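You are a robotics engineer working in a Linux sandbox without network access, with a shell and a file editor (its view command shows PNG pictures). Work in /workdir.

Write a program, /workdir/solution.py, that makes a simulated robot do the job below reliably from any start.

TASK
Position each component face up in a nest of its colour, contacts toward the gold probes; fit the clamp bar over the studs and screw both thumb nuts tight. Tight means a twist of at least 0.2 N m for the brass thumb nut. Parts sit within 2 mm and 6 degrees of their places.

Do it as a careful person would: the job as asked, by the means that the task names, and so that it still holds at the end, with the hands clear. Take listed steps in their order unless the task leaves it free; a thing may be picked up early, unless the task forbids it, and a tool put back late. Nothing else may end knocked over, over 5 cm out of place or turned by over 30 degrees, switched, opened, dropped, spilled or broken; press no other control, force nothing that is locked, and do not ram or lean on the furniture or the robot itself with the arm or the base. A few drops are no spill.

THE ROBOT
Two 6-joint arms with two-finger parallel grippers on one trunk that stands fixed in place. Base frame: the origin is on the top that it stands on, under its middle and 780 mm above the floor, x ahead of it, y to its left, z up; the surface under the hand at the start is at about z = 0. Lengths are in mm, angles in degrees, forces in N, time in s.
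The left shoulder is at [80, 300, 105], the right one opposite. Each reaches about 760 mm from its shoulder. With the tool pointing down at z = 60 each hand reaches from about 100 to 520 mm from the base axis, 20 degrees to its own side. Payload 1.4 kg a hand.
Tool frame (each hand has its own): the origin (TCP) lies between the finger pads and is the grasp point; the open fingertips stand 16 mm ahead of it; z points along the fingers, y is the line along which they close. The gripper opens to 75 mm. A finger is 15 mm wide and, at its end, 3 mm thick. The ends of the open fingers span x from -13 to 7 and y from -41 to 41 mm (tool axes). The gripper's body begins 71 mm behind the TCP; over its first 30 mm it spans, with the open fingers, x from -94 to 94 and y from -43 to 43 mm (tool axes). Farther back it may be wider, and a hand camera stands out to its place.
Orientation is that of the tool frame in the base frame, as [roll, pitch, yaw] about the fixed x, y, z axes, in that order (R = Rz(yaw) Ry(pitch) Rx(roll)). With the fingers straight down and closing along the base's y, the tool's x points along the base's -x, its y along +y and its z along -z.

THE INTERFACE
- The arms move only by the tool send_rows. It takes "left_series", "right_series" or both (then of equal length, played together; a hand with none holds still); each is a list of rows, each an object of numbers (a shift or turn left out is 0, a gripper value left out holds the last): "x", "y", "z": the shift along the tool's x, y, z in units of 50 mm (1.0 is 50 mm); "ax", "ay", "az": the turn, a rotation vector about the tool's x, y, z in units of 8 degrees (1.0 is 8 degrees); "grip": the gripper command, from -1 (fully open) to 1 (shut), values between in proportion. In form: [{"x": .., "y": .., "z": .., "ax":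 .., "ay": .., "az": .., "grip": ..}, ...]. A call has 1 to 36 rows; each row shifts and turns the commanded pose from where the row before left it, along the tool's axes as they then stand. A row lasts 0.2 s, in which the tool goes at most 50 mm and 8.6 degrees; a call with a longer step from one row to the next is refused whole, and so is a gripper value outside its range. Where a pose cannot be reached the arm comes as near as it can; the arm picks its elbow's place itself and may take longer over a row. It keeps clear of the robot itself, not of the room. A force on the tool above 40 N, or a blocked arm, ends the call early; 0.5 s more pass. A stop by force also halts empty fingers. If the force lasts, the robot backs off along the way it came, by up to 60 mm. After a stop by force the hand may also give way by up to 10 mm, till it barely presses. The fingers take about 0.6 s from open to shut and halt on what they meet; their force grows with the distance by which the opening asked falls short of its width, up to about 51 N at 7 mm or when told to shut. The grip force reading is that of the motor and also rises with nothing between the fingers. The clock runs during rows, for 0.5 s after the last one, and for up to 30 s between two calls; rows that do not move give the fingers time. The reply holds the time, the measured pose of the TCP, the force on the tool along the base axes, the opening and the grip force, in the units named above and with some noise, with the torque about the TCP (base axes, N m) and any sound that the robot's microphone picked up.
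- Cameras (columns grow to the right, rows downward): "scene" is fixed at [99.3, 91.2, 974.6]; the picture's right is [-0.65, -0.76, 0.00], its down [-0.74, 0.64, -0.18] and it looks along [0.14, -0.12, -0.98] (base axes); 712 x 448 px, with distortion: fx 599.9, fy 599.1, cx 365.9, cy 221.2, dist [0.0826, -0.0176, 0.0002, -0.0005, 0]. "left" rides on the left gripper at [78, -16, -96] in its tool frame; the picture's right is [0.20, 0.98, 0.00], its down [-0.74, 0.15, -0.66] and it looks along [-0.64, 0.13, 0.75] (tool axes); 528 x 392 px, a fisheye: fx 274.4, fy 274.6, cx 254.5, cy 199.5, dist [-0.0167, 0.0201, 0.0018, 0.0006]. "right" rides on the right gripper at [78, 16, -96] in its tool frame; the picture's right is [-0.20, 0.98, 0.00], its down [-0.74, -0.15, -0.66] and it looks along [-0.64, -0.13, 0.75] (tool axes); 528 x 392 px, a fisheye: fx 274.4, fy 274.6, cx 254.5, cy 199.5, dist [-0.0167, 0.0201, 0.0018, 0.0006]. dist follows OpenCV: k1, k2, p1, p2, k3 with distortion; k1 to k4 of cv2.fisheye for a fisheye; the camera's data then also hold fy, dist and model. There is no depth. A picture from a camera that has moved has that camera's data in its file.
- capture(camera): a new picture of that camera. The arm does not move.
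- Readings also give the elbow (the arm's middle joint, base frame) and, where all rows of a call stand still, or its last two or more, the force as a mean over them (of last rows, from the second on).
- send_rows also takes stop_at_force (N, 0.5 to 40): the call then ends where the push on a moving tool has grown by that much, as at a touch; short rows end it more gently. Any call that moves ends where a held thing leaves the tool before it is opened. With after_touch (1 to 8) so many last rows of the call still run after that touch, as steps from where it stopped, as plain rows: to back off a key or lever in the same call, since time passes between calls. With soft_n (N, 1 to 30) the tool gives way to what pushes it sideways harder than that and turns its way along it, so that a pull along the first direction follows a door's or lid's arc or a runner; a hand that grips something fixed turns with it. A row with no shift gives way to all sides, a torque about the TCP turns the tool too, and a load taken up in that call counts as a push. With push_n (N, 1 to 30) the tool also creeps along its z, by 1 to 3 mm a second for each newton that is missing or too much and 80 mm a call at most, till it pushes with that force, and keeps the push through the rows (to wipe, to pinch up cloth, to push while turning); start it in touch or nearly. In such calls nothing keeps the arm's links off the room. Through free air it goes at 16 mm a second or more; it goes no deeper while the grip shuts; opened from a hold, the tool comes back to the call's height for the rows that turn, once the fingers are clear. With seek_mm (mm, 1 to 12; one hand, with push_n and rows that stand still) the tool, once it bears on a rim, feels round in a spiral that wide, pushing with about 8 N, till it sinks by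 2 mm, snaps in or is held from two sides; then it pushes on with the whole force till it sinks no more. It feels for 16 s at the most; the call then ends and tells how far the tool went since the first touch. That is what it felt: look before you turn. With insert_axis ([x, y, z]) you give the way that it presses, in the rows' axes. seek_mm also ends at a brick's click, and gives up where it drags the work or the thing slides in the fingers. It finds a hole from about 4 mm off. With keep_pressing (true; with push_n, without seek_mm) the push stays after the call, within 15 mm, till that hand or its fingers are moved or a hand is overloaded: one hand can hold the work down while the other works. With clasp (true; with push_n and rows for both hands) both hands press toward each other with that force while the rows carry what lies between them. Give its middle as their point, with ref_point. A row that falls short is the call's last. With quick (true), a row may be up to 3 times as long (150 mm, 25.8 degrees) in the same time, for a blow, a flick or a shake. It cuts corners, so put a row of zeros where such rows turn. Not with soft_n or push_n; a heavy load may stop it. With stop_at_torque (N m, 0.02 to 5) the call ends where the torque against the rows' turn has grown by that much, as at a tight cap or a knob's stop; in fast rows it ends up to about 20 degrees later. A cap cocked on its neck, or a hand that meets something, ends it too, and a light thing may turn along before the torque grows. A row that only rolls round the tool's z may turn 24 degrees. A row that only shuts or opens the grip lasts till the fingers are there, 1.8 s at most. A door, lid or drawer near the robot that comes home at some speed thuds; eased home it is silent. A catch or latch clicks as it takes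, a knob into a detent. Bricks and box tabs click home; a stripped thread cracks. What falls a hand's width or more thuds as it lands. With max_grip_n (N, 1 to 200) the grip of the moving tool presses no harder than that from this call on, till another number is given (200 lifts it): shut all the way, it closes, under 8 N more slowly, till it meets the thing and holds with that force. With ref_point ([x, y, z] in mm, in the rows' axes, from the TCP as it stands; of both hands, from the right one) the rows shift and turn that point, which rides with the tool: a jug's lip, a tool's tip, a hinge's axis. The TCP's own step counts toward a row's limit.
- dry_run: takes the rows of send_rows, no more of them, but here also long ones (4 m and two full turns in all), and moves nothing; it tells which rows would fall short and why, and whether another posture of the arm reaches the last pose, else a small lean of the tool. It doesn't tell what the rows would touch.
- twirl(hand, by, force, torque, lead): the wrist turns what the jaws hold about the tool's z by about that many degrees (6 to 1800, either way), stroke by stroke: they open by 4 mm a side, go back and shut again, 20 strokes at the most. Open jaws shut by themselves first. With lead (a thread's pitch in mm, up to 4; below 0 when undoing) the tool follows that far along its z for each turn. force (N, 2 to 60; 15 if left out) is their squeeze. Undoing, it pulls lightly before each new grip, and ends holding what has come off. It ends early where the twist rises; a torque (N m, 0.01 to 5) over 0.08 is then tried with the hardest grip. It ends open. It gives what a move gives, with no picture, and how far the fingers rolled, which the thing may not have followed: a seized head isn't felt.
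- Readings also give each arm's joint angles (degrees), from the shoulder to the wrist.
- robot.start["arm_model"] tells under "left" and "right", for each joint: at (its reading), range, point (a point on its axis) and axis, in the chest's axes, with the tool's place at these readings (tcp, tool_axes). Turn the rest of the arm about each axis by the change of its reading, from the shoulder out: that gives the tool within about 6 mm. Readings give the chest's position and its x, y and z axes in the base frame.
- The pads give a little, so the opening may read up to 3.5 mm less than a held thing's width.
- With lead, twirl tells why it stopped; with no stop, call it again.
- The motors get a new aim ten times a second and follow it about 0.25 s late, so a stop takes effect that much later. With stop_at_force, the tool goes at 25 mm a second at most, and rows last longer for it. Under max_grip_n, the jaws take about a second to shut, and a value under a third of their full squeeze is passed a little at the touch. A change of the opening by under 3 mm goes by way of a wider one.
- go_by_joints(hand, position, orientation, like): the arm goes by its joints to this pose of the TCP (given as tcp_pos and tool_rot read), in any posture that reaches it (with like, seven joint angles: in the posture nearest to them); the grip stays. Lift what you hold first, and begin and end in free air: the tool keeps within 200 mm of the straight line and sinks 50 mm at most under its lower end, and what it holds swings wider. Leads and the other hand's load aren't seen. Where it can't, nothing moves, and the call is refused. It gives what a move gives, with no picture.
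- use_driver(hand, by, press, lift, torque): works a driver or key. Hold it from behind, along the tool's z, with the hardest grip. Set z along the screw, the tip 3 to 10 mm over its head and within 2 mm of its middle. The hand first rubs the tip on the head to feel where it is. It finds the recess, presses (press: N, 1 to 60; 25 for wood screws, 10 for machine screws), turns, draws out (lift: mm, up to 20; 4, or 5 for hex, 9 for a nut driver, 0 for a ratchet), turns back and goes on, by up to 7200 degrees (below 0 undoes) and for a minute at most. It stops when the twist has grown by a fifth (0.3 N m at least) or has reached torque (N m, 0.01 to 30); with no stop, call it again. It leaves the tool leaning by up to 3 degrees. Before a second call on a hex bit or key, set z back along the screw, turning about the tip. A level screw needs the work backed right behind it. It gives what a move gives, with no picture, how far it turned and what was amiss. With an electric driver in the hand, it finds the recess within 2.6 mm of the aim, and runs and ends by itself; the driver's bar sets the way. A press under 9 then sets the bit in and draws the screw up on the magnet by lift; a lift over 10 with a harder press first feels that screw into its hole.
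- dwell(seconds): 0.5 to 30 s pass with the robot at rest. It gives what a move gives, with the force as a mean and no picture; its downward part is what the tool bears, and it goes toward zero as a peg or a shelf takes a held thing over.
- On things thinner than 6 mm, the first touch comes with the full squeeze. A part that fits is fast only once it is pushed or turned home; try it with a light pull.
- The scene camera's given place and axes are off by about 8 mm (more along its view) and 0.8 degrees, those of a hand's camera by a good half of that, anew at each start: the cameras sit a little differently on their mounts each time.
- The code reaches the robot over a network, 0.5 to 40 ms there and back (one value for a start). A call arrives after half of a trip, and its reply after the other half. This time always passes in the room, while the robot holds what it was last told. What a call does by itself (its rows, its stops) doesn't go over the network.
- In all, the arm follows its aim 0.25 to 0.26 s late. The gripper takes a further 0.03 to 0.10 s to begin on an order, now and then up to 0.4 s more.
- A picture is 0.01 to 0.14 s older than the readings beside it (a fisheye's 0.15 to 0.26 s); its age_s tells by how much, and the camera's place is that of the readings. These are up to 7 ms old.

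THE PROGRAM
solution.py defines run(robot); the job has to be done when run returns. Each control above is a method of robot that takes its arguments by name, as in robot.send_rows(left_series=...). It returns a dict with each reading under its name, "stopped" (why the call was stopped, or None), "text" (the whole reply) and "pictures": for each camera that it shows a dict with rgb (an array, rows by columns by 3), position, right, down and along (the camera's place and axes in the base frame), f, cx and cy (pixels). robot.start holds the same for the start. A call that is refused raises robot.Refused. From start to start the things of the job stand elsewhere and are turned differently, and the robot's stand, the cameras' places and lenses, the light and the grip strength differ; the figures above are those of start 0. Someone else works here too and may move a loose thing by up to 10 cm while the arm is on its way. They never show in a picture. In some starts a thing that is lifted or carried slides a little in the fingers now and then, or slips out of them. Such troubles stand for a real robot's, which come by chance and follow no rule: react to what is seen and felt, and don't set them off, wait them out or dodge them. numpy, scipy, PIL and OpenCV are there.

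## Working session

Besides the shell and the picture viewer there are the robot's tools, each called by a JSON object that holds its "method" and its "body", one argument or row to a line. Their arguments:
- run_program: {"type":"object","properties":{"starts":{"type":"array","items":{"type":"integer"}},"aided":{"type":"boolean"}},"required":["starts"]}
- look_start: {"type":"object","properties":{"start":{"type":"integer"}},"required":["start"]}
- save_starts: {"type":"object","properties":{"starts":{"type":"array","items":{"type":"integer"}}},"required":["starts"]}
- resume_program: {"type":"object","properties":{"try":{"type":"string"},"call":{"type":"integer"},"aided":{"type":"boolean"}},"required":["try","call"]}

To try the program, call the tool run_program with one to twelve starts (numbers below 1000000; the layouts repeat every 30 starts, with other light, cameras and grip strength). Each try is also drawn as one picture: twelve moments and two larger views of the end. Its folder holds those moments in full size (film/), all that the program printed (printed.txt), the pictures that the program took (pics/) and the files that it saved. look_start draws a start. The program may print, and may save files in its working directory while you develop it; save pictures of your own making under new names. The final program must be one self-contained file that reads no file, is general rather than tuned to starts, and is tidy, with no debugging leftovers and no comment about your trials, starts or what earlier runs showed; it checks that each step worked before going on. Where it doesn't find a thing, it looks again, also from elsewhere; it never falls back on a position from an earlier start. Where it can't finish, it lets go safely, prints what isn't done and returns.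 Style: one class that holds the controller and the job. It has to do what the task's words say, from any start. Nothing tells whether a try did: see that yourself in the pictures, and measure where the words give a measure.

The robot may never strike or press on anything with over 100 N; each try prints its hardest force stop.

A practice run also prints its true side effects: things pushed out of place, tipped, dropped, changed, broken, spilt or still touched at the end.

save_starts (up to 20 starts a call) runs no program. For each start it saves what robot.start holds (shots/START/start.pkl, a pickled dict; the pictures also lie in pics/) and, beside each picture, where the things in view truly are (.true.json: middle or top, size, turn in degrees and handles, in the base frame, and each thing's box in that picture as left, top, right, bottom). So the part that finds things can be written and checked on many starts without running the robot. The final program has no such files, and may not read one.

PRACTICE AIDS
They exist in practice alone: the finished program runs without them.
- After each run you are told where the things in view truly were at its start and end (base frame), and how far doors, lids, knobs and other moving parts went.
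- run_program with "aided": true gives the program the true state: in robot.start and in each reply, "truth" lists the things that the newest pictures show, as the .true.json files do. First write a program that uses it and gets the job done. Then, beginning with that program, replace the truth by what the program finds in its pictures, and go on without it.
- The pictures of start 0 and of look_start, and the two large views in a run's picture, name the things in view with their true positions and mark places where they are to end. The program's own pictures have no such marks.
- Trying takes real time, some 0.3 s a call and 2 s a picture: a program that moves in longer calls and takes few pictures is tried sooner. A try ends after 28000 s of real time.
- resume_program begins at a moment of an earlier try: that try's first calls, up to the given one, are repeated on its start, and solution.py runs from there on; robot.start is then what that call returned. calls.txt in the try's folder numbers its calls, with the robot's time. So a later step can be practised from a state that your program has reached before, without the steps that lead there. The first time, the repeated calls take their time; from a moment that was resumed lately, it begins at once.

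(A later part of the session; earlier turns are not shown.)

```bash
cd /workdir && sed -n 1,430p src/d_job.py
```

```text
# -------------------------------------------------------------------------------- the job

CLEAR = 74.0                                # fingers and load travel above this height
NEAREST = 155.0                             # and no nearer than this to the arm's base
MOST_LEAN = 24.0                            # of the tool near the table
MOST_LEAD = np.array([7, 7, 10, 2.5, 2.5, 2.5])     # of the commanded pose over a blocked tool
SNUG, TIGHT, FIRM = 0.16, 0.29, 0.4         # twists as read, in N m, with room for the joints' friction
LEVELS = (2.0, 19.0, 31.0, 43.0, 55.0)      # at which a loose part may lie: on the table, on the fixture
ATTEMPTS = 6
# For each kind of part: the height of the fingertips above its underside, the quality of a fit
# that counts as seeing it, how far above its place it meets the guides or studs, and the heights
# above its place below which it is pressed in turn.
GRIP_HEIGHT = {"component": 0.7, "bar": 2.5, "nut": 7.5}
SURE = {"component": 0.85, "bar": 0.55, "nut": 0.85}
ENTRY = {"component": GUIDE_TOP - NEST_FLOOR, "bar": STUD_TOP - COLLAR_TOP,
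         "nut": STUD_TOP - COLLAR_TOP - SIZE["bar"][2]}
STAGES = {"component": [1.3], "bar": [21.0, 12.0, 2.0], "nut": [10.0]}


class Job:
    """Drives the arms, one at a time, through the whole job."""

    def __init__(self, robot):
        self.robot = robot
        self.reading = robot.start
        self.arms = [make_arm(robot.start, hand) for hand in ("left", "right")]
        self.scene = None                   # the latest view of the scene camera
        self.ground = None                  # the table's colour
        self.fixture = None
        self.seen = None                    # the fixture as the hand that holds a part last saw it
        self.colours = []                   # of the nests
        self.misses = []                    # the tool poses of picks that failed
        self.held = None                    # the part in the hand
        self.fitted = []                    # the parts that are in their places
        self.verdicts = {}                  # whether an arm could go to a tool pose

    # ---- moving

    def read(self, name):
        return self.reading[f"{self.arm.hand}_{name}"]

    def tool(self):
        """The true pose of the tool at work."""
        return true_pose(posture(self.arm, read_pose(self.reading, self.arm.hand)), self.arm.errors)

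    def yaw(self):
        return yaw_of(self.tool() @ pose(ry=180))

    def rows(self, poses, stride, turn=8.4):
        """Rows that lead the commanded pose through these nominal poses."""
        rows, start = [], self.arm.command
        for end in poses:
            whole = unpose(inv(start) @ end)
            count = int(max(norm(whole[:3]) / stride, norm(whole[3:]) / turn)) + 1
            way = [between(start, end, share) for share in np.linspace(0, 1, count + 1)]
            for before, after in zip(way, way[1:]):
                step = unpose(inv(before) @ after) / [50, 50, 50, 8, 8, 8]
                rows.append(dict(zip(("x", "y", "z", "ax", "ay", "az"), step.round(7).tolist())))
            start = end
        return rows

    def play(self, poses, stride=30.0, opening=None, **options):
        """Go through nominal poses and come to rest. Tells whether nothing cut that short."""
        arm = self.arm
        rows = self.rows(list(poses) + [poses[-1]], stride)
        if opening is not None:
            rows[0]["grip"] = float(np.clip(1 - 2 * opening / FULL_OPENING, -1, 1))
        arm.command, arm.parked = poses[-1], False
        for first in range(0, len(rows), 36):
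            self.reading = self.robot.send_rows(**{arm.hand + "_series": rows[first:first + 36]}, **options)
            if self.reading["stopped"] or "out of reach" in self.reading["text"]:
                log("STOP", self.reading["stopped"], [l for l in self.reading["text"].split("\n") if "reach" in l])  # dev
                arm.command = read_pose(self.reading, arm.hand)
                return False
        return True

    def jaws(self, opening, **options):
        self.play([self.arm.command], opening=opening, **options)

    def move(self, goal, **options):
        """Move the tool straight to a true pose."""
        return self.play([nominal_pose(self.arm, goal)], **options)

    def nudge(self, goal, gain=1.0, **options):
        """Shift the commanded pose by what the tool still lacks to a true pose."""
        now, wanted = read_pose(self.reading, self.arm.hand), nominal_pose(self.arm, goal)
        lead = unpose(inv(wanted) @ self.arm.command @ inv(now) @ between(now, wanted, gain))
        return self.play([wanted @ pose(*np.clip(lead, -MOST_LEAD, MOST_LEAD))], **options)

    def settle(self, goal, within):
        """Work against the joints' friction until the tool stands at a true pose."""
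        for _ in range(3):
            miss = unpose(inv(goal) @ self.tool())
            log("   settle", miss)  # dev
            if np.all(np.abs(miss) < within):
                break
            self.nudge(goal, 0.7)

    def hover(self, tool, clear=CLEAR):
        """The pose above a tool pose at which fingers and load are clear, leaning if reach needs it."""
        points = np.concatenate(finger_solids(FULL_OPENING))
        if self.held:
            points = np.r_[points, apply(self.held.in_hand, corners(SIZE[self.held.kind]))]
        outward, across = pose(rz=bearing(self.arm, tool[:3, 3]))[:3, :2].T
        for lean in range(0, 46, 3):
            above = turn_about(tool[:3, 3], across, -lean) @ tool
            above[:3, 3] += outward * max(0.0, NEAREST - distance(self.arm, tool[:3, 3]))
            above[2, 3] += max(0.0, clear - apply(above, points)[:, 2].min())
            if reach_margin(self.arm, above) > 2:
                return above
        raise Trouble("a place is out of reach")

    def keep_step(self):
        """In free air: if the commanded pose has strayed from the tool, set it to where the tool is."""
        here = read_pose(self.reading, self.arm.hand)
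        if norm(unpose(inv(here) @ self.arm.command) / [3, 3, 4, 1, 1, 1]) > 1:
            log("   SYNC", unpose(inv(here) @ self.arm.command))  # dev
            with contextlib.suppress(self.robot.Refused):
                self.reading = self.robot.go_by_joints(hand=self.arm.hand, position=list(self.read("tcp_pos")),
                                                       orientation=list(self.read("tool_rot")))
                self.arm.command = here

    def rise(self):
        """Lift the hand clear of everything."""
        now = self.tool()
        above = self.hover(now)
        if above[2, 3] > now[2, 3] + 4:
            upright = pose(z=min(25.0, above[2, 3] - now[2, 3])) @ now
            way = [upright, above] if reach_margin(self.arm, upright) > 1 else [above]
            self.play([nominal_pose(self.arm, frame) for frame in way], stride=20.0)
        self.keep_step()

    def route(self, goal):
        """Nominal poses along which all joints turn evenly to a true pose."""
        start, end = (inverse(self.arm, frame)[0] for frame in (self.arm.command, nominal_pose(self.arm, goal)))
        count = int(np.abs(end - start).max() / 16) + 1
        return [forward(self.arm, joints)[0] for joints in np.linspace(start, end, count + 1)[1:]]

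    def can_go(self, tool, arm=None):
        """Whether an arm keeps clear of the robot on its way down to a true pose.

        For the arm that is not at work, only what was refused before is ruled out.
        """
        arm = arm or self.arm
        key = (arm.hand, tool.round(1).tobytes())
        if arm is self.arm:
            self.verdicts[key] = False
            with contextlib.suppress(Trouble):
                way = self.route(self.hover(tool)) + [nominal_pose(arm, tool)]
                reply = self.robot.dry_run(**{arm.hand + "_series": self.rows(way, 500, 60)})
                if "fall short" in reply["text"]: log("   dry", reply["text"][-150:])  # dev
                self.verdicts[key] = "fall short" not in reply["text"]
        return self.verdicts.get(key, True)

    def swing(self, yaw):
        """Draw the arm in and turn it to a bearing, but no farther toward the trunk than it is safe to."""
        base = self.arm.points[0]
        yaw = max(yaw, -50) if base[1] > 0 else min(yaw, 50)
        self.play(self.route(pose(*base[:2], rz=yaw) @ pointing_down(190, 0, 125)), 45.0)

    def travel(self, tool, clear=CLEAR, opening=FULL_OPENING):
        """Go to the hover pose above a tool pose; an empty hand opens on the way."""
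        if self.arm.parked:
            self.swing(bearing(self.arm, tool[:3, 3]))
        self.rise()
        way = self.route(self.hover(tool, clear))
        return self.play(way) if self.held else self.play(way, 45.0, opening)

    def park(self):
        self.rise()
        self.swing(bearing(self.arm, self.tool()[:3, 3]))
        self.swing(75 * np.sign(self.arm.points[0, 1]))
        self.arm.parked = True

    def use(self, arm):
        """Hand the work over to an arm, with the other one out of its way."""
        if arm is not self.arm and not self.arm.parked:
            self.park()
        self.arm = arm
        if not arm.calibrated:
            self.calibrate()

    # ---- looking

    def look(self):
        """A view of the hand's camera, without the fingers."""
        arm, tool = self.arm, self.tool()
        picture = self.robot.capture(camera=arm.hand)["pictures"][arm.hand]
        view = make_view(picture, tool @ arm.mount, arm.balance)
        return masked(view, [apply(tool, solid) for solid in finger_solids(self.read("gripper_width"))], 2)

    def look_down_on(self, spot, turn=0.0):
        """A view of a spot, from the hand that is best placed for it."""
        self.use(min(self.arms, key=lambda arm: max(distance(arm, spot), 465) - (arm is self.arm)))
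        above = pointing_down(min(distance(self.arm, spot) - 20, 450), 0, spot[2], turn)
        self.travel(pose(*self.arm.points[0, :2], rz=bearing(self.arm, spot)) @ above)
        return self.look()

    def look_at_scene(self):
        """Park both arms, take a new view of the scene camera and see where the fixture stands."""
        at_work = self.arm
        for self.arm in sorted(self.arms, key=lambda arm: arm is not at_work):
            if not self.arm.parked:
                self.park()
        self.arm = at_work
        picture = self.robot.capture(camera="scene")["pictures"]["scene"]
        view = make_view(picture, given_pose(picture))
        spotted = spot_fixture(view, self.fixture, any(part.kind == "bar" for part in self.fitted))
        log("scene", None if spotted is None else unpose(spotted))  # dev
        if spotted is not None and (self.fixture is None or norm(unpose(inv(self.fixture) @ spotted)) > 6):
            self.fixture = spotted
        if self.fixture is None:
            raise Trouble("the fixture was not found")
        self.scene = make_view(picture, view.pose, white_balance(view, self.fixture))
        near_table = pixels(view, plane_grid(80, 250, 10) + [130, 0, 0])
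        self.ground = np.median(sample(self.scene.rgb, near_table), (0, 1))
        self.colours = self.colours or nest_colours(self.scene, self.fixture)
        log("bins", [(b.min(0)[:2].round(), b.max(0)[:2].round()) for b in bin_solids(self.scene)])  # dev

    def fit_fixture(self, view, prior, spread, reaches):
        loaded = [np.sort(apply(part.place, corners(SIZE[part.kind])), 0)[[0, -1]] for part in self.fitted]
        return fit_outline(view, lambda frame: fixture_outline(view, frame, self.colours, loaded),
                           prior, spread, reaches)

    def calibrate(self):
        """Find the errors of the arm at work and its camera's mount from views of the fixture."""
        arm, shots = self.arm, []
        toward = pose(*arm.points[0, :2], rz=bearing(arm, self.fixture[:3, 3]))
        reach = min(distance(arm, self.fixture[:3, 3]), 420.0)
        for short, yaw, sideways, forwards in ((0, 95, 0, 0), (90, 80, 0, 0), (0, 45, 12, 0), (70, 10, 0, -12),
                                               (0, -10, 0, 0), (0, -45, -12, 0), (90, -80, 0, 0), (0, -95, 0, 0)):
            over = toward @ pointing_down(max(reach - short, 170.0), 0, 0, yaw)
            self.travel(over @ pose(35, rx=sideways, ry=forwards), 90.0)
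            shots.append((posture(arm, read_pose(self.reading, arm.hand)), self.look()))
        mean = {**shots[0][1].lens, "rgb": np.mean([view.lens["rgb"] for _, view in shots], 0)}
        arm.mount, share = fit_mount(make_view(mean, arm.mount), self.read("gripper_width"))
        log("mount", unpose(arm.mount), share)  # dev
        sightings, balances = [], []
        for stance, view in shots:
            roughs = (align_nests(view, self.fixture @ pose(rz=turn), self.colours) for turn in (-8, 0, 8))
            found, share, count = max((self.fit_fixture(view, rough, [15, 15, 15, 5, 5, 5], (16, 12, 8, 4, 2))
                                       for rough in roughs), key=lambda fit: fit[2])
            log(" cal", unpose(inv(self.fixture) @ found), share, count)  # dev
            if share > 0.75 and count > 60:
                sightings.append((stance, self.fixture @ inv(found) @ view.pose @ inv(arm.mount)))
                balances.append(white_balance(view, found))
        if len(sightings) < 4:
            raise Trouble("the hand's camera did not show the fixture clearly")
        arm.errors, arm.calibrated = fit_errors(sightings), True
        arm.balance = arm.balance * np.median(balances, 0)
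        log("errors", arm.hand, len(sightings), arm.errors, np.abs([unpose(inv(b) @ true_pose(a, arm.errors)) for a, b in sightings]).max(0))  # dev
        mark(self, "cal")  # dev

    def seen_fixture(self, view):
        """Where the fixture lies in this view, which makes up for what calibration left over."""
        if self.held:
            view = masked(view, [apply(self.tool() @ self.held.in_hand, corners(SIZE[self.held.kind]))])
        found, share, _ = self.fit_fixture(view, self.fixture, [1.5, 1.5, 1.5, 0.5, 0.5, 0.5], (7, 4, 2))
        if share < 0.8:
            moved, better, _ = self.fit_fixture(view, self.fixture, [8, 8, 3, 1, 1, 4], (14, 8, 4, 2))
            log("   wide", round(share, 2), round(better, 2))  # dev
            if better > share + 0.1:
                found, share = moved, better
        log("   fixture", unpose(inv(self.fixture) @ found), round(share, 2), _)  # dev
        if share < 0.6:
            raise Trouble("the fixture is not where it was")
        if norm(unpose(inv(self.fixture) @ found)[[0, 1, 5]]) > 5:
            self.fixture = pose(*found[:2, 3], rz=yaw_of(found))
        return found

    def without_lookalikes(self, view, part):
        """For a nut, the view without the other things on the fixture that look like brass."""
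        if part.kind != "nut":
            return view
        solids = [corners((NEST[0], 10, 14)) + [x, 29 * np.sign(y), PLATE[2]]
                  for (x, y), colour in zip(NESTS, self.colours) if colour == "yellow"]
        solids += [apply(other.place, hull_points("nut"))
                   for other in self.fitted if other.kind == "nut" and other is not part]
        return masked(view, [apply(self.fixture, solid) for solid in solids], 2)

    def at_fixture(self, frame, margin=0.0):
        """Whether a pose lies over the fixture's plate or within a margin of it."""
        return np.all(np.abs(apply(inv(self.fixture), frame[:3, 3])[:2]) < PLATE[:2] + margin)

    def visible(self, view, part, hint):
        """The poses of the loose parts like this one in a view of the hand's camera."""
        view, length = self.without_lookalikes(view, part), SIZE[part.kind][0]
        guesses = [hint]
        for height in LEVELS if self.at_fixture(hint, 3 * length) else LEVELS[:1]:
            below = pose(*hint[:2, 3], height, rz=yaw_of(hint))
            guesses += [guess for guess in guess_parts(view, part.kind, part.colour, height) + [below]
                        if height == LEVELS[0] or self.at_fixture(guess, length)]
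        fits = [locate(view, part.kind, guess) for guess in guesses if norm((guess - view.pose)[:2, 3]) < 220]
        known, found = [self.fixture @ other.place for other in self.fitted if other.name == part.name], []
        for frame, quality in sorted(fits, key=lambda pair: -pair[1]):
            if quality > 0.5: log("   cand", unpose(frame), round(quality, 2))  # dev
            spots = pixels(view, [each[:3, 3] for each in [frame] + known + found])
            if quality > SURE[part.kind] and np.all(norm(spots[1:] - spots[0], axis=1) > 18):
                found.append(at_rest(view, part.kind, frame))
        return found

    def lookouts(self, part):
        """Poses worth a look for a part: where it was last, what the scene shows, then everywhere."""
        on_fixture = [self.fixture @ pose(x) for x in (-45, 45)]
        if part.pose is not None:
            yield from [part.pose] + (on_fixture if self.at_fixture(part.pose, 30) else [])
        for fresh in (False, True):
            if fresh:
                self.look_at_scene()
            guesses = [fit_part(self.scene, part.kind, guess, [4, 4, 1, 1, 1, 8])
                       for guess in guess_parts(self.scene, part.kind, part.colour, LEVELS[0])
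                       if not self.at_fixture(guess)]
            log("  scene guesses", [(g[:2, 3].round().tolist(), round(float(q), 2)) for g, q in guesses])  # dev
            for guess, quality in sorted(guesses, key=lambda pair: -pair[1]):
                if quality > (0.3 if fresh else 0.6):
                    yield guess
        yield from on_fixture
        for x, y in itertools.product((330, 180), range(-200, 601, 160)):
            yield pose(x, y)

    def find(self, part):
        """Look for a loose part of the right kind and colour. Notes its pose and gives the view."""
        for hint in self.lookouts(part):
            spot = hint[:3, 3]
            if min(distance(arm, spot) for arm in self.arms) > 520:
                continue
            view = self.look_down_on(spot)
            log("  lookout", spot, self.arm.hand)  # dev
            found = self.visible(view, part, hint)
            if found:
                nearest = min(found, key=lambda frame: norm(frame[:3, 3] - spot))
                if part.pose is None and norm(nearest[:2, 3] - spot[:2]) < 15:
                    # Make the scene camera agree with the hand's around the part.
                    self.scene.pose = pose(*nearest[:2, 3] - spot[:2]) @ self.scene.pose
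                part.pose = nearest
                return view
        raise Trouble("it was not found")

    # ---- planning

    def grasps(self, kind, leans=(0,), twists=(0,), shifts=(0,)):
        """The ways to hold a part, each with the tool's pose in the part's frame.

        A twisted grasp or one shifted aside is for parts that lie too near the robot for any other.
        """
        toward_camera = 15.0 if kind == "bar" else 0.0
        return [Record(yaw=yaw, awkward=abs(lean) / 3 + abs(twist) + abs(shift) / 2,
                       dbg=(yaw, lean, twist, shift),  # dev
                       opening=2 * SIZE[kind][int(yaw % 180 == 0)] + 13 + 0.4 * abs(twist) + 2 * abs(shift),
                       tool=pointing_down(0, 0, GRIP_HEIGHT[kind] + 3, yaw + twist)
                       @ pose(toward_camera, shift, ry=lean) @ pose(z=3 - TIP))
                for yaw in range(0, 360, {"component": 90, "bar": 180, "nut": 30}[kind])
                for lean, twist, shift in itertools.product(leans, twists, shifts)]

    def free_places(self, part):
        return [place for place in part.places
                if all(norm((place - other.place)[:3, 3]) > 1 for other in self.fitted)]

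    def finishes(self, part):
        """The arms and upright grasps with which a part can be fitted, and the free place for each."""
        grasps = [grasp for grasp in self.grasps(part.kind) if part.kind == "nut" or grasp.yaw % 180 == 0]
        found = []
        for arm, place, grasp in itertools.product(self.arms, self.free_places(part), grasps):
            tool = self.fixture @ place @ grasp.tool
            margin = min(reach_margin(arm, pose(z=height) @ tool) for height in (0, ENTRY[part.kind] + 10))
            if margin > 3 and self.can_go(tool, arm):
                found.append(Record(arm=arm, place=place, grasp=grasp, margin=min(margin, 20)))
        if not found:
            raise Trouble("its place is out of reach")
        return found

    def risk_from(self, views):
        """A function that tells how cramped the hand would be at a pose; 0 means plenty of room.

        It counts coming near the bins or the fixture, having the view cut off by a bin, standing low
        in room that no view shows free and, weighted by wary, hanging over big things of unknown height.
        """
        fixture = [corners(PLATE), corners((58, 39, COLLAR_TOP))]
        fixture += [corners((5, 5, STUD_TOP)) + [x, 0, 0] for x in (-STUD_X, STUD_X)]
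        fixture += [apply(part.place, hull_points(part.kind)) for part in self.fitted]
        fixture, bins = [apply(self.fixture, solid) for solid in fixture], bin_solids(self.scene)
        low = low_mask(self.scene, self.ground, fixture + bins)
        sights = [(view, bare_mask(view, self.ground) | view.free - masked(view, fixture).free) for view in views]

        def in_doubt(points):
            hidden = np.all([sample(bare, pixels(view, points)) == 0 for view, bare in sights], 0)
            return np.mean(hidden & (points[:, 2] < CLEAR - 6))

        def risk(tool, opening, wary=0.15):
            fingers, rest = (apply(tool, points) for points in hand_points(opening + 5))
            sight = apply(tool, np.linspace(TIP * UP, UNDERSIDES[-1][0], 12))
            room = min(clearance(np.r_[fingers, rest], fixture), clearance(np.r_[fingers, rest, sight], bins) - 10)
            overhang = np.mean(sample(low, pixels(self.scene, rest)) == 0)
            self.dbg = round(room), round(float(overhang), 2); self.low = low  # dev
            return in_doubt(fingers) + 2 * in_doubt(rest) + max(0, 6 - room) / 25 + wary * overhang

        return risk

    def plan(self, part, view):
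        """The best pick: an arm, a grasp, and the finish that suits them if there is one."""
        finishes, risk, picks = self.finishes(part), self.risk_from([view, self.scene]), []
        plain = self.grasps(part.kind, (0, -15, 15, -23, 23, -30, 30, -46, 46, -70, 70))
        awkward = self.grasps(part.kind, (0, -12, 12, -23, 23), (0, -18, 18, -33, 33), (0, -13, 13))
        for grasps, least_merit in ((plain, -40), (awkward, -np.inf)):
            for arm, grasp in itertools.product(self.arms, grasps):
                tool = part.pose @ grasp.tool
                if 180 - tilt_of(tool) > MOST_LEAN or grasp.opening > FULL_OPENING + 5:
                    continue
                margin = min(reach_margin(arm, tool @ pose(z=-height)) for height in (0, 20))
                if margin < 2.5:
                    continue
                missed = sum(norm(unpose(inv(miss) @ tool)) < 12 for miss in self.misses)
                finish = max((each for each in finishes if each.arm is arm and not grasp.awkward
                              and (part.kind != "component" or each.grasp.yaw == grasp.yaw)),
                             key=lambda each: each.margin, default=None)
                merit = (min(margin, 12) + (20 + finish.margin / 4 if finish else 0) + 8 * (arm is self.arm)
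                         - 150 * risk(tool, grasp.opening) - grasp.awkward - 60 * abs(tool[2, 1]) - 20 * missed)
                picks.append(Record(arm=arm, grasp=grasp, finish=finish, finishes=finishes, merit=merit))
                picks[-1].dbg = (arm.hand[0], *grasp.dbg, round(margin), round(float(risk(tool, grasp.opening)), 2), self.dbg, finish and round(finish.margin), round(merit))  # dev
            log("  plan", [p.dbg for p in sorted(picks, key=lambda p: -p.merit)[:4]])  # dev
            for pick in sorted(picks, key=lambda each: -each.merit):
                if pick.merit > least_merit and self.can_go(part.pose @ pick.grasp.tool, pick.arm):
                    log("  chosen", pick.dbg)  # dev
                    return pick
        raise Trouble("it lies where no hand can take it")

    def footprint(self, part, frame):
```

```bash
cd /workdir && sed -n 430,1000p src/d_job.py
```

```text
    def footprint(self, part, frame):
        """Points of the table that a part put down at this pose needs free, with the fingers."""
        length, width, _ = SIZE[part.kind]
        return apply(frame, plane_grid(length + 20, width + 24, 3))

    def resting_tool(self, part, spot):
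        """The tool pose that sets the held part down at a spot, as level as the tool may lean."""
        tool = spot @ inv(part.in_hand)
        excess = max(0.0, 180 - tilt_of(tool) - MOST_LEAN)
        tool = turn_about(spot[:3, 3], unit(np.cross(tool[:3, 2], -UP)), excess) @ tool
        return pose(z=-apply(tool @ part.in_hand, hull_points(part.kind))[:, 2].min()) @ tool

    def free_spots(self, part, finishes):
        """Bare places for the held part from which it can be taken for one of the finishes."""
        def roomy(tool):
            return risk(tool, 2 * SIZE[part.kind][1] + 13, wary) < 0.12

        bare, risk = bare_mask(self.scene, self.ground), self.risk_from([self.scene])
        middle = (self.tool()[:2, 3] + self.fixture[:2, 3] + [200, 0]) / 3
        grid = itertools.product(range(130, 400, 20), range(-240, 560, 20))
        for wary, (x, y) in itertools.product((10, 0.2), sorted(grid, key=lambda xy: norm(xy - middle))):
            if min(distance(arm, (x, y)) for arm in self.arms) < NEAREST + 15:
                continue
            choices = []
            for yaw in range(0, 360, 15 if part.kind == "bar" else 30):
                spot = pose(x, y, rz=yaw)
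                if not sample(bare, pixels(self.scene, self.footprint(part, spot))).all():
                    continue
                tool = self.resting_tool(part, spot)
                margin = reach_margin(self.arm, pose(z=20) @ tool)
                if margin > 6 and roomy(tool) and (not finishes or any(
                        reach_margin(each.arm, pose(z=20) @ spot @ each.grasp.tool) > 12
                        and roomy(spot @ each.grasp.tool) for each in finishes)):
                    choices.append((margin, spot))
            for _, spot in sorted(choices, key=lambda pair: -pair[0]):
                if self.can_go(self.resting_tool(part, spot)):
                    yield spot
                    break

    # ---- handling

    def track(self, part):
        """Update the pose of a loose part from a new view."""
        view, fits = self.without_lookalikes(self.look(), part), []
        for shift in [np.zeros(3), *circle(6) * 6]:
            fits.append(fit_part(view, part.kind, pose(*shift) @ part.pose, [4, 4, 1.5, 1, 1, 3]))
            if fits[-1][1] > SURE[part.kind]:
                break
        found, quality = max(fits, key=lambda pair: pair[1])
        log("  pick", len(fits), unpose(found), round(quality, 2))  # dev
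        if quality < SURE[part.kind] - 0.1:
            raise Trouble("it is no longer where it was seen")
        part.pose = at_rest(view, part.kind, found)

    def pick(self, part, grasp, opening):
        """Close in on a part under the camera's guidance and grip it."""
        self.misses.append(part.pose @ grasp)
        self.travel(part.pose @ grasp, opening=opening)
        above = SIZE[part.kind][2] - GRIP_HEIGHT[part.kind]
        for height in (above + 16, above + 2, 0.0):
            self.track(part)
            goal = part.pose @ grasp @ pose(z=-height)
            if self.at_fixture(goal) and part.pose[2, 3] > NEST_FLOOR - 3:
                goal[2, 3] = max(goal[2, 3], GUIDE_TOP + TIP + 1)
            if not self.nudge(goal, stride=20.0) or (self.tool() - goal)[2, 3] > 9:
                raise Trouble("the hand did not get to it")
        self.settle(goal, [0.8, 2.0, 0.9, 2, 2, 2])
        if norm((goal - self.tool())[:3, 3]) > 4.5:
            raise Trouble("something is in the way of the hand")
        part.in_hand = inv(grasp)
        part.in_hand[:3, 3] = (inv(self.tool()) @ part.pose)[:3, 3] * [1, 0, 1]
        self.jaws(0.0, max_grip_n=25 if part.kind == "component" else 200)
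        log("  width", self.read("gripper_width"), self.read("finger_force"))  # dev
        self.held = part
        self.scene = masked(self.scene, [apply(part.pose, corners(SIZE[part.kind] + [6, 6, 0]))])
        self.check_hold()
        self.misses.pop()

    def check_hold(self):
        if not -4.0 < self.read("gripper_width") - 2 * SIZE[self.held.kind][1] < 8.0:
            self.release(13.0)
            raise Trouble("it is not in the fingers")

    def along_sight(self, in_hand, deeper):
        """A pose in the hand, moved along the camera's line of sight to lie so much deeper."""
        sight = (in_hand - self.arm.mount)[:3, 3]
        return pose(*sight * deeper / sight[2]) @ in_hand

    def watch(self):
        """See in one picture how the part sits in the hand and where the fixture is.

        That tells too little of a component's depth and tilt in the fingers, so these are kept.
        """
        self.check_hold()
        part, tool, view = self.held, self.tool(), self.look()
        expected, plain = tool @ part.in_hand, self.without_lookalikes(view, part)
        small = part.kind == "component"
        found, quality = fit_part(plain, part.kind, expected, [3, 0.5, 3, 0.5, 1 if small else 6, 0.5])
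        first = quality  # dev
        if quality < SURE[part.kind]:
            found, quality = max((fit_part(plain, part.kind, expected @ pose(x, 0, -2, ry=tilt), [3, 1, 3, 2, 6, 2])
                                  for x in (-8, -4, 0, 4, 8) for tilt in (-10, 0, 10)), key=lambda pair: pair[1])
        log("   in hand", unpose(inv(expected) @ found), round(first, 3), round(quality, 3), self.read("gripper_width"))  # dev
        if quality < SURE[part.kind] - 0.1:
            raise Trouble("it has shifted in the fingers")
        found = inv(tool) @ found
        if small:
            was, label = (frame @ pose(z=LABEL_TOP) for frame in (part.in_hand, found))
            label = self.along_sight(label, (was - label)[2, 3])
            found = pose(*(label - was)[:3, 3]) @ part.in_hand
        part.in_hand, self.seen = found, self.seen_fixture(view)

    def release(self, gap):
        part, self.held = self.held, None
        part.pose = self.tool() @ part.in_hand
        self.jaws(max(2 * SIZE[part.kind][1], self.read("gripper_width")) + gap)

    def put_down(self, part, finishes=()):
        """Set the part in the hand down on a bare spot of the table."""
        self.rise()
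        for spot in self.free_spots(part, finishes):
            log("  spot", unpose(spot))  # dev
            tool = self.resting_tool(part, spot)
            arrived = self.travel(tool)
            self.check_hold()
            view = masked(self.look(), [apply(self.tool() @ part.in_hand, corners(SIZE[part.kind]))], 10)
            spots = pixels(view, self.footprint(part, spot))
            shown = sample(cv2.erode(view.free, np.ones((15, 15))), spots)
            blocked = np.mean(shown > sample(bare_mask(view, self.ground), spots))
            log("  blocked", blocked)  # dev
            if arrived and blocked < 0.03:
                self.move(pose(z=10) @ tool, stride=20.0)
                self.nudge(pose(z=-2) @ tool, stride=4.0)
                self.release(13.0)
                self.move(self.tool() @ pose(z=-15))
                return
        raise Trouble("there is no room to put it down")

    def fetch(self, part):
        """Get a part into a hand in a grasp that suits its place, by way of the table if need be."""
        for _ in range(ATTEMPTS):
            view = self.find(part)
            pick = self.plan(part, view)
            for _ in range(ATTEMPTS):
                self.use(pick.arm)
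                if self.can_go(part.pose @ pick.grasp.tool):
                    break
                pick = self.plan(part, view)
            else:
                raise Trouble("it lies where no hand can take it")
            symmetric = part.kind != "component"
            spin = pose(rz=pick.grasp.yaw * symmetric)
            part.pose = part.pose @ spin
            self.pick(part, inv(spin) @ pick.grasp.tool, pick.grasp.opening)
            if pick.finish:
                part.place = pick.finish.place @ pose(rz=pick.finish.grasp.yaw * symmetric)
                return
            self.put_down(part, pick.finishes)
        raise Trouble("no grasp was found that suits its place")

    # ---- fitting

    def over_place(self, height, x=0.0, y=0.0):
        """The tool pose that has the held part at this offset from its place."""
        return self.seen @ self.held.place @ pose(x, y, height) @ inv(self.held.in_hand)

    def offset(self):
        """How far the held part is from its place, along that place's axes."""
        return (inv(self.seen @ self.held.place) @ self.tool() @ self.held.in_hand)[:3, 3]

    def feel_depth(self):
        """Rest the held component on top of the guides, which tells how deep it sits in the fingers."""
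        part, entry = self.held, ENTRY["component"]
        self.move(self.over_place(entry + 6, 3.5, 3.0), stride=20.0)
        self.nudge(self.over_place(entry - 7, 3.5, 3.0), stride=4.0)
        self.watch()
        log("    felt", self.offset(), self.read("ft_force"), truth(self))  # dev
        part.in_hand = self.along_sight(part.in_hand, np.clip(self.offset()[2] - entry, -5, 7))
        log("    held", part.in_hand[:3, 3] - TIP * UP)  # dev

    def jiggle(self, way):
        """Twist and tap the held part where it bears on a rim, while urging it along a way."""
        part = self.held
        start, twist = self.arm.command @ part.in_hand, np.degrees(0.8 / SIZE[part.kind][0])
        steps = [pose(*way * (0.5 + count / 6), 4 * (count % 2 == 0), rz=twist * (-1) ** count) for count in range(6)]
        self.play([start @ step @ inv(part.in_hand) for step in np.repeat([*steps, pose(*way / 2)], 2, 0)])

    def press_below(self, height, aim, watched):
        """Press the held part toward its place. Tells whether it came below a height over that place."""
        self.nudge(self.over_place(height - 5.5, aim), stride=4.0)
        for count in range(3):
            if count:
                lack = [aim, 0] - self.offset()[:2]
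                log("  JIGGLE")  # dev
                self.jiggle(np.clip(lack, -3, 3) + 1.5 * unit(lack))
            if watched:
                self.watch()
            log("    at", self.offset(), self.read("ft_force"), truth(self))  # dev
            if self.offset()[2] < height:
                return True
        return False

    def insert(self):
        """Lower the held part into its place, trying again while it catches on the rim."""
        kind, self.seen = self.held.kind, self.fixture
        entry, stages = ENTRY[kind], STAGES[kind]
        self.travel(self.over_place(entry + 10))
        self.watch()
        for aim in (0, 0, 0.8, -0.8):
            log("  AIM", aim)  # dev
            if 180 - tilt_of(self.over_place(0)) > MOST_LEAN:
                raise Trouble("it sits too far askew in the fingers")
            if kind == "component":
                self.feel_depth()
            if not self.move(self.over_place(entry + 9), stride=20.0):
                raise Trouble("the hand did not get to its place")
            for above in (6.0, 3.5, 1.5):
                if above > 3:
                    self.watch()
                self.nudge(self.over_place(entry + above, aim))
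            if all(self.press_below(stage, aim, stage == stages[0]) for stage in stages):
                return
        raise Trouble("it does not go into its place")

    def gap_under(self, view, nut, seat):
        """How far above the bar a view shows a nut on its stud; None if it does not show it there."""
        view = self.without_lookalikes(view, nut)
        found, quality = max((fit_part(view, "nut", seat @ pose(z=gap), [0.03, 0.03, 3, 0.02, 0.02, 0.02])
                              for gap in (2, 9)), key=lambda pair: pair[1])
        gap = (inv(seat) @ found)[2, 3]
        log("  gap", round(gap, 2), round(quality, 2), unpose(inv(self.tool()) @ found)[:3])  # dev
        return max(gap, 0.0) if quality > SURE["nut"] - 0.15 and -3 < gap < ENTRY["nut"] + 2 else None

    def shows_in_place(self, view, part):
        place = self.seen_fixture(view) @ part.place
        if part.kind == "nut":
            return self.gap_under(view, part, place) is not None
        found, quality = fit_part(view, part.kind, place, [1, 1, 1, 3, 3, 3])
        miss = unpose(inv(place) @ found)
        log("  check", part.name, miss, round(quality, 2), truth(self, part))  # dev
        return quality > SURE[part.kind] - 0.05 and np.all(np.abs(miss) < [2.2, 2.2, 2.5, 5, 5, 5.5])

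    def lies_flat(self, part):
        """Whether the fingertips, pressed on a component, find it down in its nest and not on the guides."""
        if part.kind != "component":
            return True
        tool = pointing_down(*apply(self.fixture @ part.place, (LABEL_TOP + TIP) * UP), self.yaw())
        self.travel(tool, GUIDE_TOP + 18, 10.0)
        self.nudge(pose(z=-6) @ tool, stride=5.0)
        tips = apply(inv(self.seen_fixture(self.look()) @ part.place) @ self.tool(), TIP * UP)
        log("  touch", tips, self.read("ft_force"), truth(self, part))  # dev
        self.move(pose(z=15) @ tool, stride=10.0)
        self.jaws(45.0)
        return abs(tips[2] - LABEL_TOP) < 1.2

    def confirm(self, part, view):
        """Check a fitted part, from elsewhere too if this view leaves a doubt; else count it as loose."""
        spot = (self.fixture @ part.place)[:3, 3]
        views = itertools.chain([view], (self.look_down_on(spot, turn) for turn in (-40, 40)))
        if not any(self.shows_in_place(each, part) for each in views):
            self.fitted = [other for other in self.fitted if other is not part]
            raise Trouble(f"the {part.name} does not sit in its place")

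    def fell_into_place(self, part):
        """Whether a part that left the fingers over the fixture sits in one of its free places."""
        if part.pose is None or not self.at_fixture(part.pose):
            return False
        view = self.look_down_on(self.fixture[:3, 3])
        for place in self.free_places(part):
            part.place = place
            if self.shows_in_place(view, part):
                return True
        return False

    def fit(self, part):
        """Bring a part to its place and let go of it."""
        if any(other is part for other in self.fitted):
            return
        log("FIT", part.name)  # dev
        if not (self.fell_into_place(part) and self.lies_flat(part)):
            self.fetch(part)
            self.insert()
            self.release(9.0)
            self.move(pose(z=20) @ self.tool(), stride=10.0)
            if not self.lies_flat(part):
                raise Trouble("it does not lie flat")
        self.fitted.append(part)
        self.confirm(part, self.look())

    def check_all(self, parts):
        """See that these parts are all still in their places, and put back what is not."""
        for part in parts:
            self.fit(part)
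        view = self.look_down_on(self.fixture[:3, 3])
        for part in parts:
            self.confirm(part, view)

    # ---- screwing

    def stroke_yaws(self, nut):
        """Put the better arm to work on a nut, and give the tool's yaws along one stroke of it."""
        stud = (self.fixture @ nut.place)[:3, 3]

        def tool(yaw, above=0.0):
            return pointing_down(*stud + (GRIP_HEIGHT["nut"] + TIP + above) * UP, yaw)

        def in_reach(arm):
            return longest_run(bearing(arm, stud) + np.arange(96, -97, -8), lambda yaw: min(
                reach_margin(arm, tool(yaw, above)) for above in (0, 25)) > 2)

        self.use(max(self.arms, key=lambda arm: len(in_reach(arm)) * (2 if arm is self.arm else 1)))
        self.rise()
        yaws = longest_run(in_reach(self.arm), lambda yaw: self.can_go(tool(yaw, -3)))
        log("  yaws", self.arm.hand, np.array(yaws)[[0, -1]] - bearing(self.arm, stud))  # dev
        if len(yaws) < 5:
            raise Trouble("no hand has room to turn it")
        return yaws

    def twist(self, last_yaw):
        """Turn the gripped nut on in small steps while it resists. Gives the greatest twist it held."""
        start, twists = self.tool(), [0.0]
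        room = (self.yaw() - last_yaw + 20) % 360 - 20
        for angle in np.arange(3, min(room, 75), 3):
            self.move(start @ pose(rz=angle))
            twists.append(self.read("ft_torque")[2])
            if min(twists[-2:]) > FIRM or (len(twists) > 4 and max(twists[-4:]) < SNUG / 2):
                break
        log("  twist", twists)  # dev
        return np.minimum(twists, np.roll(twists, 1)).max()

    def tighten(self, nut):
        """Run a nut down its stud, stroke by stroke, and twist it tight on the bar."""
        self.fit(nut)
        yaws, opening = self.stroke_yaws(nut), 2 * SIZE["nut"][1] + 16
        seat, gap, holds = self.fixture @ nut.place, ENTRY["nut"] / 2, []

        def tool(yaw, above):
            return pointing_down(*seat[:3, 3] + (gap + GRIP_HEIGHT["nut"] + TIP + above) * UP, yaw)

        def sweep(way, above, **options):
            return self.play([nominal_pose(self.arm, tool(yaw, above)) for yaw in way], **options)

        self.travel(tool(yaws[0], 14), opening=opening)
        self.nudge(tool(yaws[0], 14))
        for _ in range(int(12 * 360 / (yaws[0] - yaws[-1]))):
            self.keep_step()
            view = self.look()
            seat = self.seen_fixture(view) @ nut.place
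            gap = self.gap_under(view, nut, seat)
            if gap is None:
                self.confirm(nut, view)
                raise Trouble("it was lost from view")
            if holds and (holds[-1] > FIRM or len(holds) > 1):
                if gap > 2.5:
                    raise Trouble("it is stiff before it meets the bar")
                return
            sweep(yaws[np.argmin(np.abs(wrap(yaws - self.yaw())))::-1], 0.5)
            self.jaws(0.0, max_grip_n=200)
            if not sweep(yaws, -3.0, stop_at_torque=SNUG) or self.read("ft_torque")[2] > SNUG:
                held = self.twist(yaws[-1])
                holds += [held] * int(held > TIGHT)
            log("   turned", self.read("ft_force"), self.read("ft_torque"), self.read("gripper_width"))  # dev
            self.play([read_pose(self.reading, self.arm.hand)], opening=opening)
        raise Trouble("it does not come tight")

    # ---- the whole job

    def recover(self):
        """After trouble: see how things stand now, with nothing left in the hand."""
        if not self.held and self.read("gripper_width") < 30:
            self.jaws(36.0)
        self.look_at_scene()
        if self.held:
            self.put_down(self.held)

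    def attempt(self, title, step, *arguments):
        """Do a step, and again after any trouble. Tells whether it worked."""
        for count in range(ATTEMPTS):
            try:
                if count:
                    self.recover()
                step(*arguments)
                mark(self, "s%d" % self.robot.n)  # dev
                return True
            except (Trouble, self.robot.Refused) as trouble:
                print(f"{title}: {trouble}")
                log("TROUBLE", title, trouble)  # dev
        return False

    def steps(self):
        """The steps of the job in their order: a title, a method and its arguments."""
        def part(kind, name, places, colour=None):
            return Record(kind=kind, name=name, colour=colour, places=places, pose=None)

        nests = [pose(x, y, NEST_FLOOR, rz=90 * np.sign(y)) for x, y in NESTS]
        components = [part("component", f"{colour} component",
                           [nest for nest, own in zip(nests, self.colours) if own == colour], colour)
                      for colour in self.colours]
        steps = [(f"seating a {each.name}", self.fit, each) for each in components]
        steps.append(("checking the components", self.check_all, components))
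        steps.append(("fitting the clamp bar", self.fit, part("bar", "clamp bar", [pose(z=COLLAR_TOP)])))
        studs = [pose(x, 0, COLLAR_TOP + SIZE["bar"][2]) for x in (-STUD_X, STUD_X)]
        return steps + [("tightening a thumb nut", self.tighten, part("nut", "thumb nut", studs)) for _ in studs]

    def run(self):
        if not self.attempt("finding the fixture", self.look_at_scene):
            print("Not done: the whole job.")
            return
        steps = self.steps()
        while steps and self.attempt(*steps[0]):
            steps.pop(0)
        self.attempt("clearing the hands", self.recover)
        print("Not done: " + ", ".join(step[0] for step in steps) + "." if steps else "Done.")


def run(robot):
    Job(robot).run()
```

```bash
cd /workdir && ls; ls dev; cat dev/harness.py dev/full.py dev/runs.py dev/crop.py dev/sm dev/lg dev/ed.py
```

```text
dev
pics
runs
shots
solution.py
src
start0
__pycache__
ba.py
build.py
built.py
comp.py
crop.py
drift.py
drops.py
dry.py
e.py
e30.py
e31.py
ed.py
exp_nut.py
exp_prof.py
exp_push.py
exp_tuck.py
fing.py
fixfit.py
fr.py
fr2.py
full.py
harness.py
ins
jl.py
kcal.py
kin.py
lg
lib.py
m0.png
m1.png
m1.py
m2.png
m3.png
mont.py
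pf.py
rig.py
runs.py
sm
src_v1
src_v2
src_v3
src_v4
src_v5
src_v6
t1.py
t10.py
t11.py
t12.py
t13.py
t2.py
t20.py
t21.py
t22.py
t23.py
t24.py
t3.py
t4.py
t5.py
t6.py
t7.py
t8.py
t9.py
tf.py
tn.py
tn2.py
tn3.py
tn4.py
v.png
v1.png
v1.py
v2.png
views.pkl
views2.pkl
vis.py
import lib, pickle, traceback, time, copy
from lib import *
class Recorder:
    def __init__(s,robot):
        s.robot=robot;s.start=robot.start;s.Refused=robot.Refused;s.calls=[];s.truth={};s.npic=0;s.n=0
    def __getattr__(s,name):
        def f(**kw):
            try: r=getattr(s.robot,name)(**kw)
            except s.robot.Refused as e:
                s.n+=1;s.calls.append((name,kw,('refused',str(e))));lib.log('REFUSED',name,e);raise
            s.n+=1
            q=dict(r);q['pictures']={k:{a:b for a,b in p.items() if a!='rgb'} for k,p in r.get('pictures',{}).items()}
            s.calls.append((name,kw,q))
            if 'time' in r: s.time=r['time']
            if r.get('truth'): s.truth=r['truth']
            return r
        return f
def harness(robot,main):
    out=open('out.txt','w');rec=Recorder(robot);rec.time=0;t0=time.time()
    def log(*a,**k): print('[%d %.0f]'%(rec.n,rec.time),*a,file=out,flush=True,**k)
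    lib.log=log;lib.mark=checkpoint
    try: main(rec)
    except Exception: traceback.print_exc(file=out);traceback.print_exc()
    log('real',round(time.time()-t0),'cpu',round(time.process_time()))
    pickle.dump(dict(start=robot.start,calls=rec.calls),open('log.pkl','wb'))
def checkpoint(job,name):
    d={k:v for k,v in vars(job).items() if k!='robot' and (k!='scene' or name=='cal')};pickle.dump(d,open(f'cp_{name}.pkl','wb'));lib.log('CHECKPOINT',name)
def restore(robot,path):
    job=Job.__new__(Job);vars(job).update(pickle.load(open(path,'rb')));job.robot=robot;return job
import sys
sys.path.insert(0,'/workdir/dev')
from harness import *
def run(robot): harness(robot,lib.run)
import glob,pickle,cv2,os
def rundir(name):
    name=str(name)
    return '/workdir/runs/'+name if 'start' in name else (sorted(glob.glob('/workdir/runs/*_start'+name[1:]))[-1] if name[0]=='s' else glob.glob('/workdir/runs/'+name+'*')[0])
def picfiles(run):
    fs=sorted([f for f in glob.glob(run+'/pics/*.png') if not os.path.basename(f).startswith('000_')],key=lambda f:int(os.path.basename(f).split('_')[0]))
    L=pickle.load(open(run+'/log.pkl','rb'))
    ns=[i+1 for i,c in enumerate(L['calls']) if c[0]=='capture']
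    return dict(zip(ns,fs[len(fs)-len(ns):])),L
def load(name):
    run=rundir(name);P,L=picfiles(run)
    for n,f in P.items():
        for p in L['calls'][n-1][2]['pictures'].values(): p['rgb']=cv2.imread(f)[...,::-1].copy()
    return L
def views(name,cp='cal'):
    """call number -> (view unmasked, tool, opening), with the checkpoint's calibration"""
    import lib
    from harness import restore
    lib.log=lambda *a,**k:None
    L=load(name);j=restore(None,rundir(name)+f'/cp_{cp}.pkl');out={};r=L['start']
    for i,(m,kw,rep) in enumerate(L['calls']):
        if isinstance(rep,dict) and 'left_tcp_pos' in rep: r=rep
        if m=='capture' and kw['camera']!='scene':
            j.arm=[a for a in j.arms if a.hand==kw['camera']][0];j.reading=r;t=j.tool()
            v=lib.make_view(rep['pictures'][kw['camera']],t@j.arm.mount,j.arm.balance);w=j.read('gripper_width')
            out[i+1]=lib.Record(raw=v,view=lib.masked(v,[lib.apply(t,s) for s in lib.finger_solids(w)],2),tool=t,width=w,reading=r,arm=j.arm)
    return j,out
import sys,cv2,glob
sys.path.insert(0,'/workdir/dev')
from mont import mont
from runs import *
import os
if os.path.exists("/workdir/dev/v.png"): os.remove("/workdir/dev/v.png")
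P,L=picfiles(rundir(sys.argv[1]));x0,y0,x1,y1=map(int,sys.argv[2:6]);sc=float(sys.argv[6]);cols=int(sys.argv[7])
ns=[]
for a in sys.argv[8:]:
    if '-' in a: lo,hi=map(int,a.split('-'));ns+=[n for n in P if lo<=n<=hi]
    else: ns.append(min(P,key=lambda n:abs(n-int(a))))
mont([cv2.imread(P[n])[y0:y1,x0:x1] for n in ns],cols,sc,ns,'/workdir/dev/v.png')
#!/bin/sh
# sm RUN... : one line per part
for r in "$@"; do for d in /workdir/runs/$r*; do echo "== $(basename $d)"; grep -E "DROP|FIT|TROUBLE|STOP|JIGGLE|chosen|AIM|  spot|real|Error|SYNC|twist" $d/out.txt | sed -E 's/^\[([0-9]+) [0-9]+\] +(FIT|TROUBLE|STOP)/\1 \2/; s/^\[[0-9]+ [0-9]+\] +//; s/; the commanded.*//; s/stopped in row//; s/component//; s/SYNC.*/S/; s/AIM .*/A/; s/JIGGLE/J/; s/chosen \((.*), \(.*/\1/; s/[ ,]+/ /g; s/spot \[ ?([-0-9]+)\. ([-0-9]+)\..*/spot \1 \2/; s/TROUBLE (seating a [a-z]+|tightening a thumb nut|fitting the clamp bar)/!!/' | tr -d "'" | awk '/FIT/ {printf "\n"} {printf "%s|", $0}'; echo; done; done
#!/bin/sh
# lg RUN lo hi [exclude]
awk -F'[][ ]' -v a=$2 -v b=$3 '$2>=a && $2<=b' /workdir/runs/$1/out.txt | grep -v "${4:-zzzz}" | cut -c1-${W:-150}
def sub(path,old,new):
    s=open('/workdir/src/'+path).read();assert s.count(old)==1,(s.count(old),old[:80]);open('/workdir/src/'+path,'w').write(s.replace(old,new))
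def swap(path,start,end,new):
    "replace from the text start up to (not including) the text end"
    s=open('/workdir/src/'+path).read();assert s.count(start)==1,(s.count(start),start)
    a=s.index(start);b=s.index(end,a) if end else len(s);open('/workdir/src/'+path,'w').write(s[:a]+new+s[b:])
A,B,C,D='a_base.py','b_parts.py','c_arm.py','d_job.py'
```

```bash
cd /workdir && cat dev/lib.py dev/vis.py dev/mont.py; du -sh runs; df -h . | tail -1; grep -h "fixture \[" runs/030_start*/out.txt | awk '{print $(NF-1)}' | sort | uniq -c | head -40
```

```text
import glob as _g, pickle, json, time, sys, os
for _f in sorted(_g.glob('/workdir/src/[a-z]_*.py')):
    exec(compile(open(_f).read(), _f, 'exec'))
np.set_printoptions(precision=2,suppress=True,linewidth=200)
def truth(job,part=None):
    part=part or job.held;T=[t for t in job.reading.get('truth',[]) if part.name in t['name']]
    at=(job.fixture@part.place)[:2,3]
    T=[t for t in T if norm(t['centre'][:2]-at)<28]
    return 'T'+' '.join('%d/%d'%(t['centre'][2],t['tilt']) for t in T)
import numpy as np, cv2, pickle
from scipy.spatial.transform import Rotation as Rot
from scipy.optimize import least_squares
from scipy.ndimage import map_coordinates
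np.set_printoptions(precision=2,suppress=True,linewidth=200)
def T(R=np.eye(3),p=(0,0,0)):
    M=np.eye(4);M[:3,:3]=R;M[:3,3]=p;return M
def Rz(a): return Rot.from_euler('z',a,degrees=True).as_matrix()
def ap(M,P): return np.asarray(P)@M[:3,:3].T+M[:3,3]
def ex(v): return T(Rot.from_rotvec(np.radians(v[3:6])).as_matrix(),v[:3])
def lg(M): return np.r_[M[:3,3],np.degrees(Rot.from_matrix(M[:3,:3]).as_rotvec())]
inv=np.linalg.inv
def campose(c):
    return T(Rot.from_matrix(np.c_[c['right'],c['down'],c['along']]).as_matrix(),c['position'])
def proj(c,P):
    P=np.asarray(P,float);k=c['dist']
    if c['model']=='fisheye':
        r=np.hypot(P[...,0],P[...,1])+1e-9;t=np.arctan2(r,P[...,2]);t2=t*t
        s=t*(1+t2*(k[0]+t2*(k[1]+t2*(k[2]+t2*k[3]))))/r
        x,y=P[...,0]*s,P[...,1]*s
    else:
        a,b=P[...,0]/P[...,2],P[...,1]/P[...,2];r2=a*a+b*b
        s=1+r2*(k[0]+r2*(k[1]+r2*k[4]))
        x=a*s+2*k[2]*a*b+k[3]*(r2+2*a*a);y=b*s+k[2]*(r2+2*b*b)+2*k[3]*a*b
    return np.stack([c['f']*x+c['cx'],c['fy']*y+c['cy']],-1)
def rays(c,uv):
    uv=np.asarray(uv,float).reshape(-1,1,2)
    K=np.array([[c['f'],0,c['cx']],[0,c['fy'],c['cy']],[0,0,1]])
    u=(cv2.fisheye.undistortPoints if c['model']=='fisheye' else cv2.undistortPoints)(uv,K,np.array(c['dist'],float)).reshape(-1,2)
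    d=np.c_[u,np.ones(len(u))];return d/np.linalg.norm(d,axis=1,keepdims=True)
def ortho(c,M,xs,ys,z):
    X,Y=np.meshgrid(xs,ys);uv=proj(c,ap(M,np.stack([X,Y,X*0+z],-1))).astype(np.float32)
    return cv2.remap(c['rgb'],uv[...,0],uv[...,1],cv2.INTER_CUBIC)
import sys,cv2,numpy as np
def mont(ims,cols=3,scale=1,labels=None,out='dev/v.png'):
    ims=[cv2.resize(i,None,fx=scale,fy=scale,interpolation=cv2.INTER_CUBIC if scale>1 else cv2.INTER_AREA) for i in ims]
    h=max(i.shape[0] for i in ims);w=max(i.shape[1] for i in ims)
    ims=[cv2.copyMakeBorder(i,0,h-i.shape[0],0,w-i.shape[1],cv2.BORDER_CONSTANT) for i in ims]
    if labels:
        for i,l in zip(ims,labels): cv2.putText(i,str(l),(4,16),0,0.55,(0,255,255),1,cv2.LINE_AA)
    while len(ims)%cols: ims.append(ims[0]*0)
    cv2.imwrite(out,np.vstack([np.hstack(ims[i:i+cols]) for i in range(0,len(ims),cols)]))
2.6G	runs
/dev/vda        252G  4.5G   77G   6% /
      2 0.54
      1 0.55
      1 0.56
      2 0.57
      2 0.6
      1 0.65
      1 0.71
      3 0.72
      3 0.73
      1 0.74
      1 0.75
      3 0.76
      4 0.77
      1 0.78
      9 0.79
      3 0.8
      6 0.81
      7 0.82
      7 0.83
      3 0.84
      3 0.85
      8 0.86
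      9 0.87
      7 0.88
     11 0.89
      7 0.9
     12 0.91
      7 0.92
     15 0.93
     20 0.94
     24 0.95
     44 0.96
     57 0.97
     76 0.98
     71 0.99
     99 1.0
```

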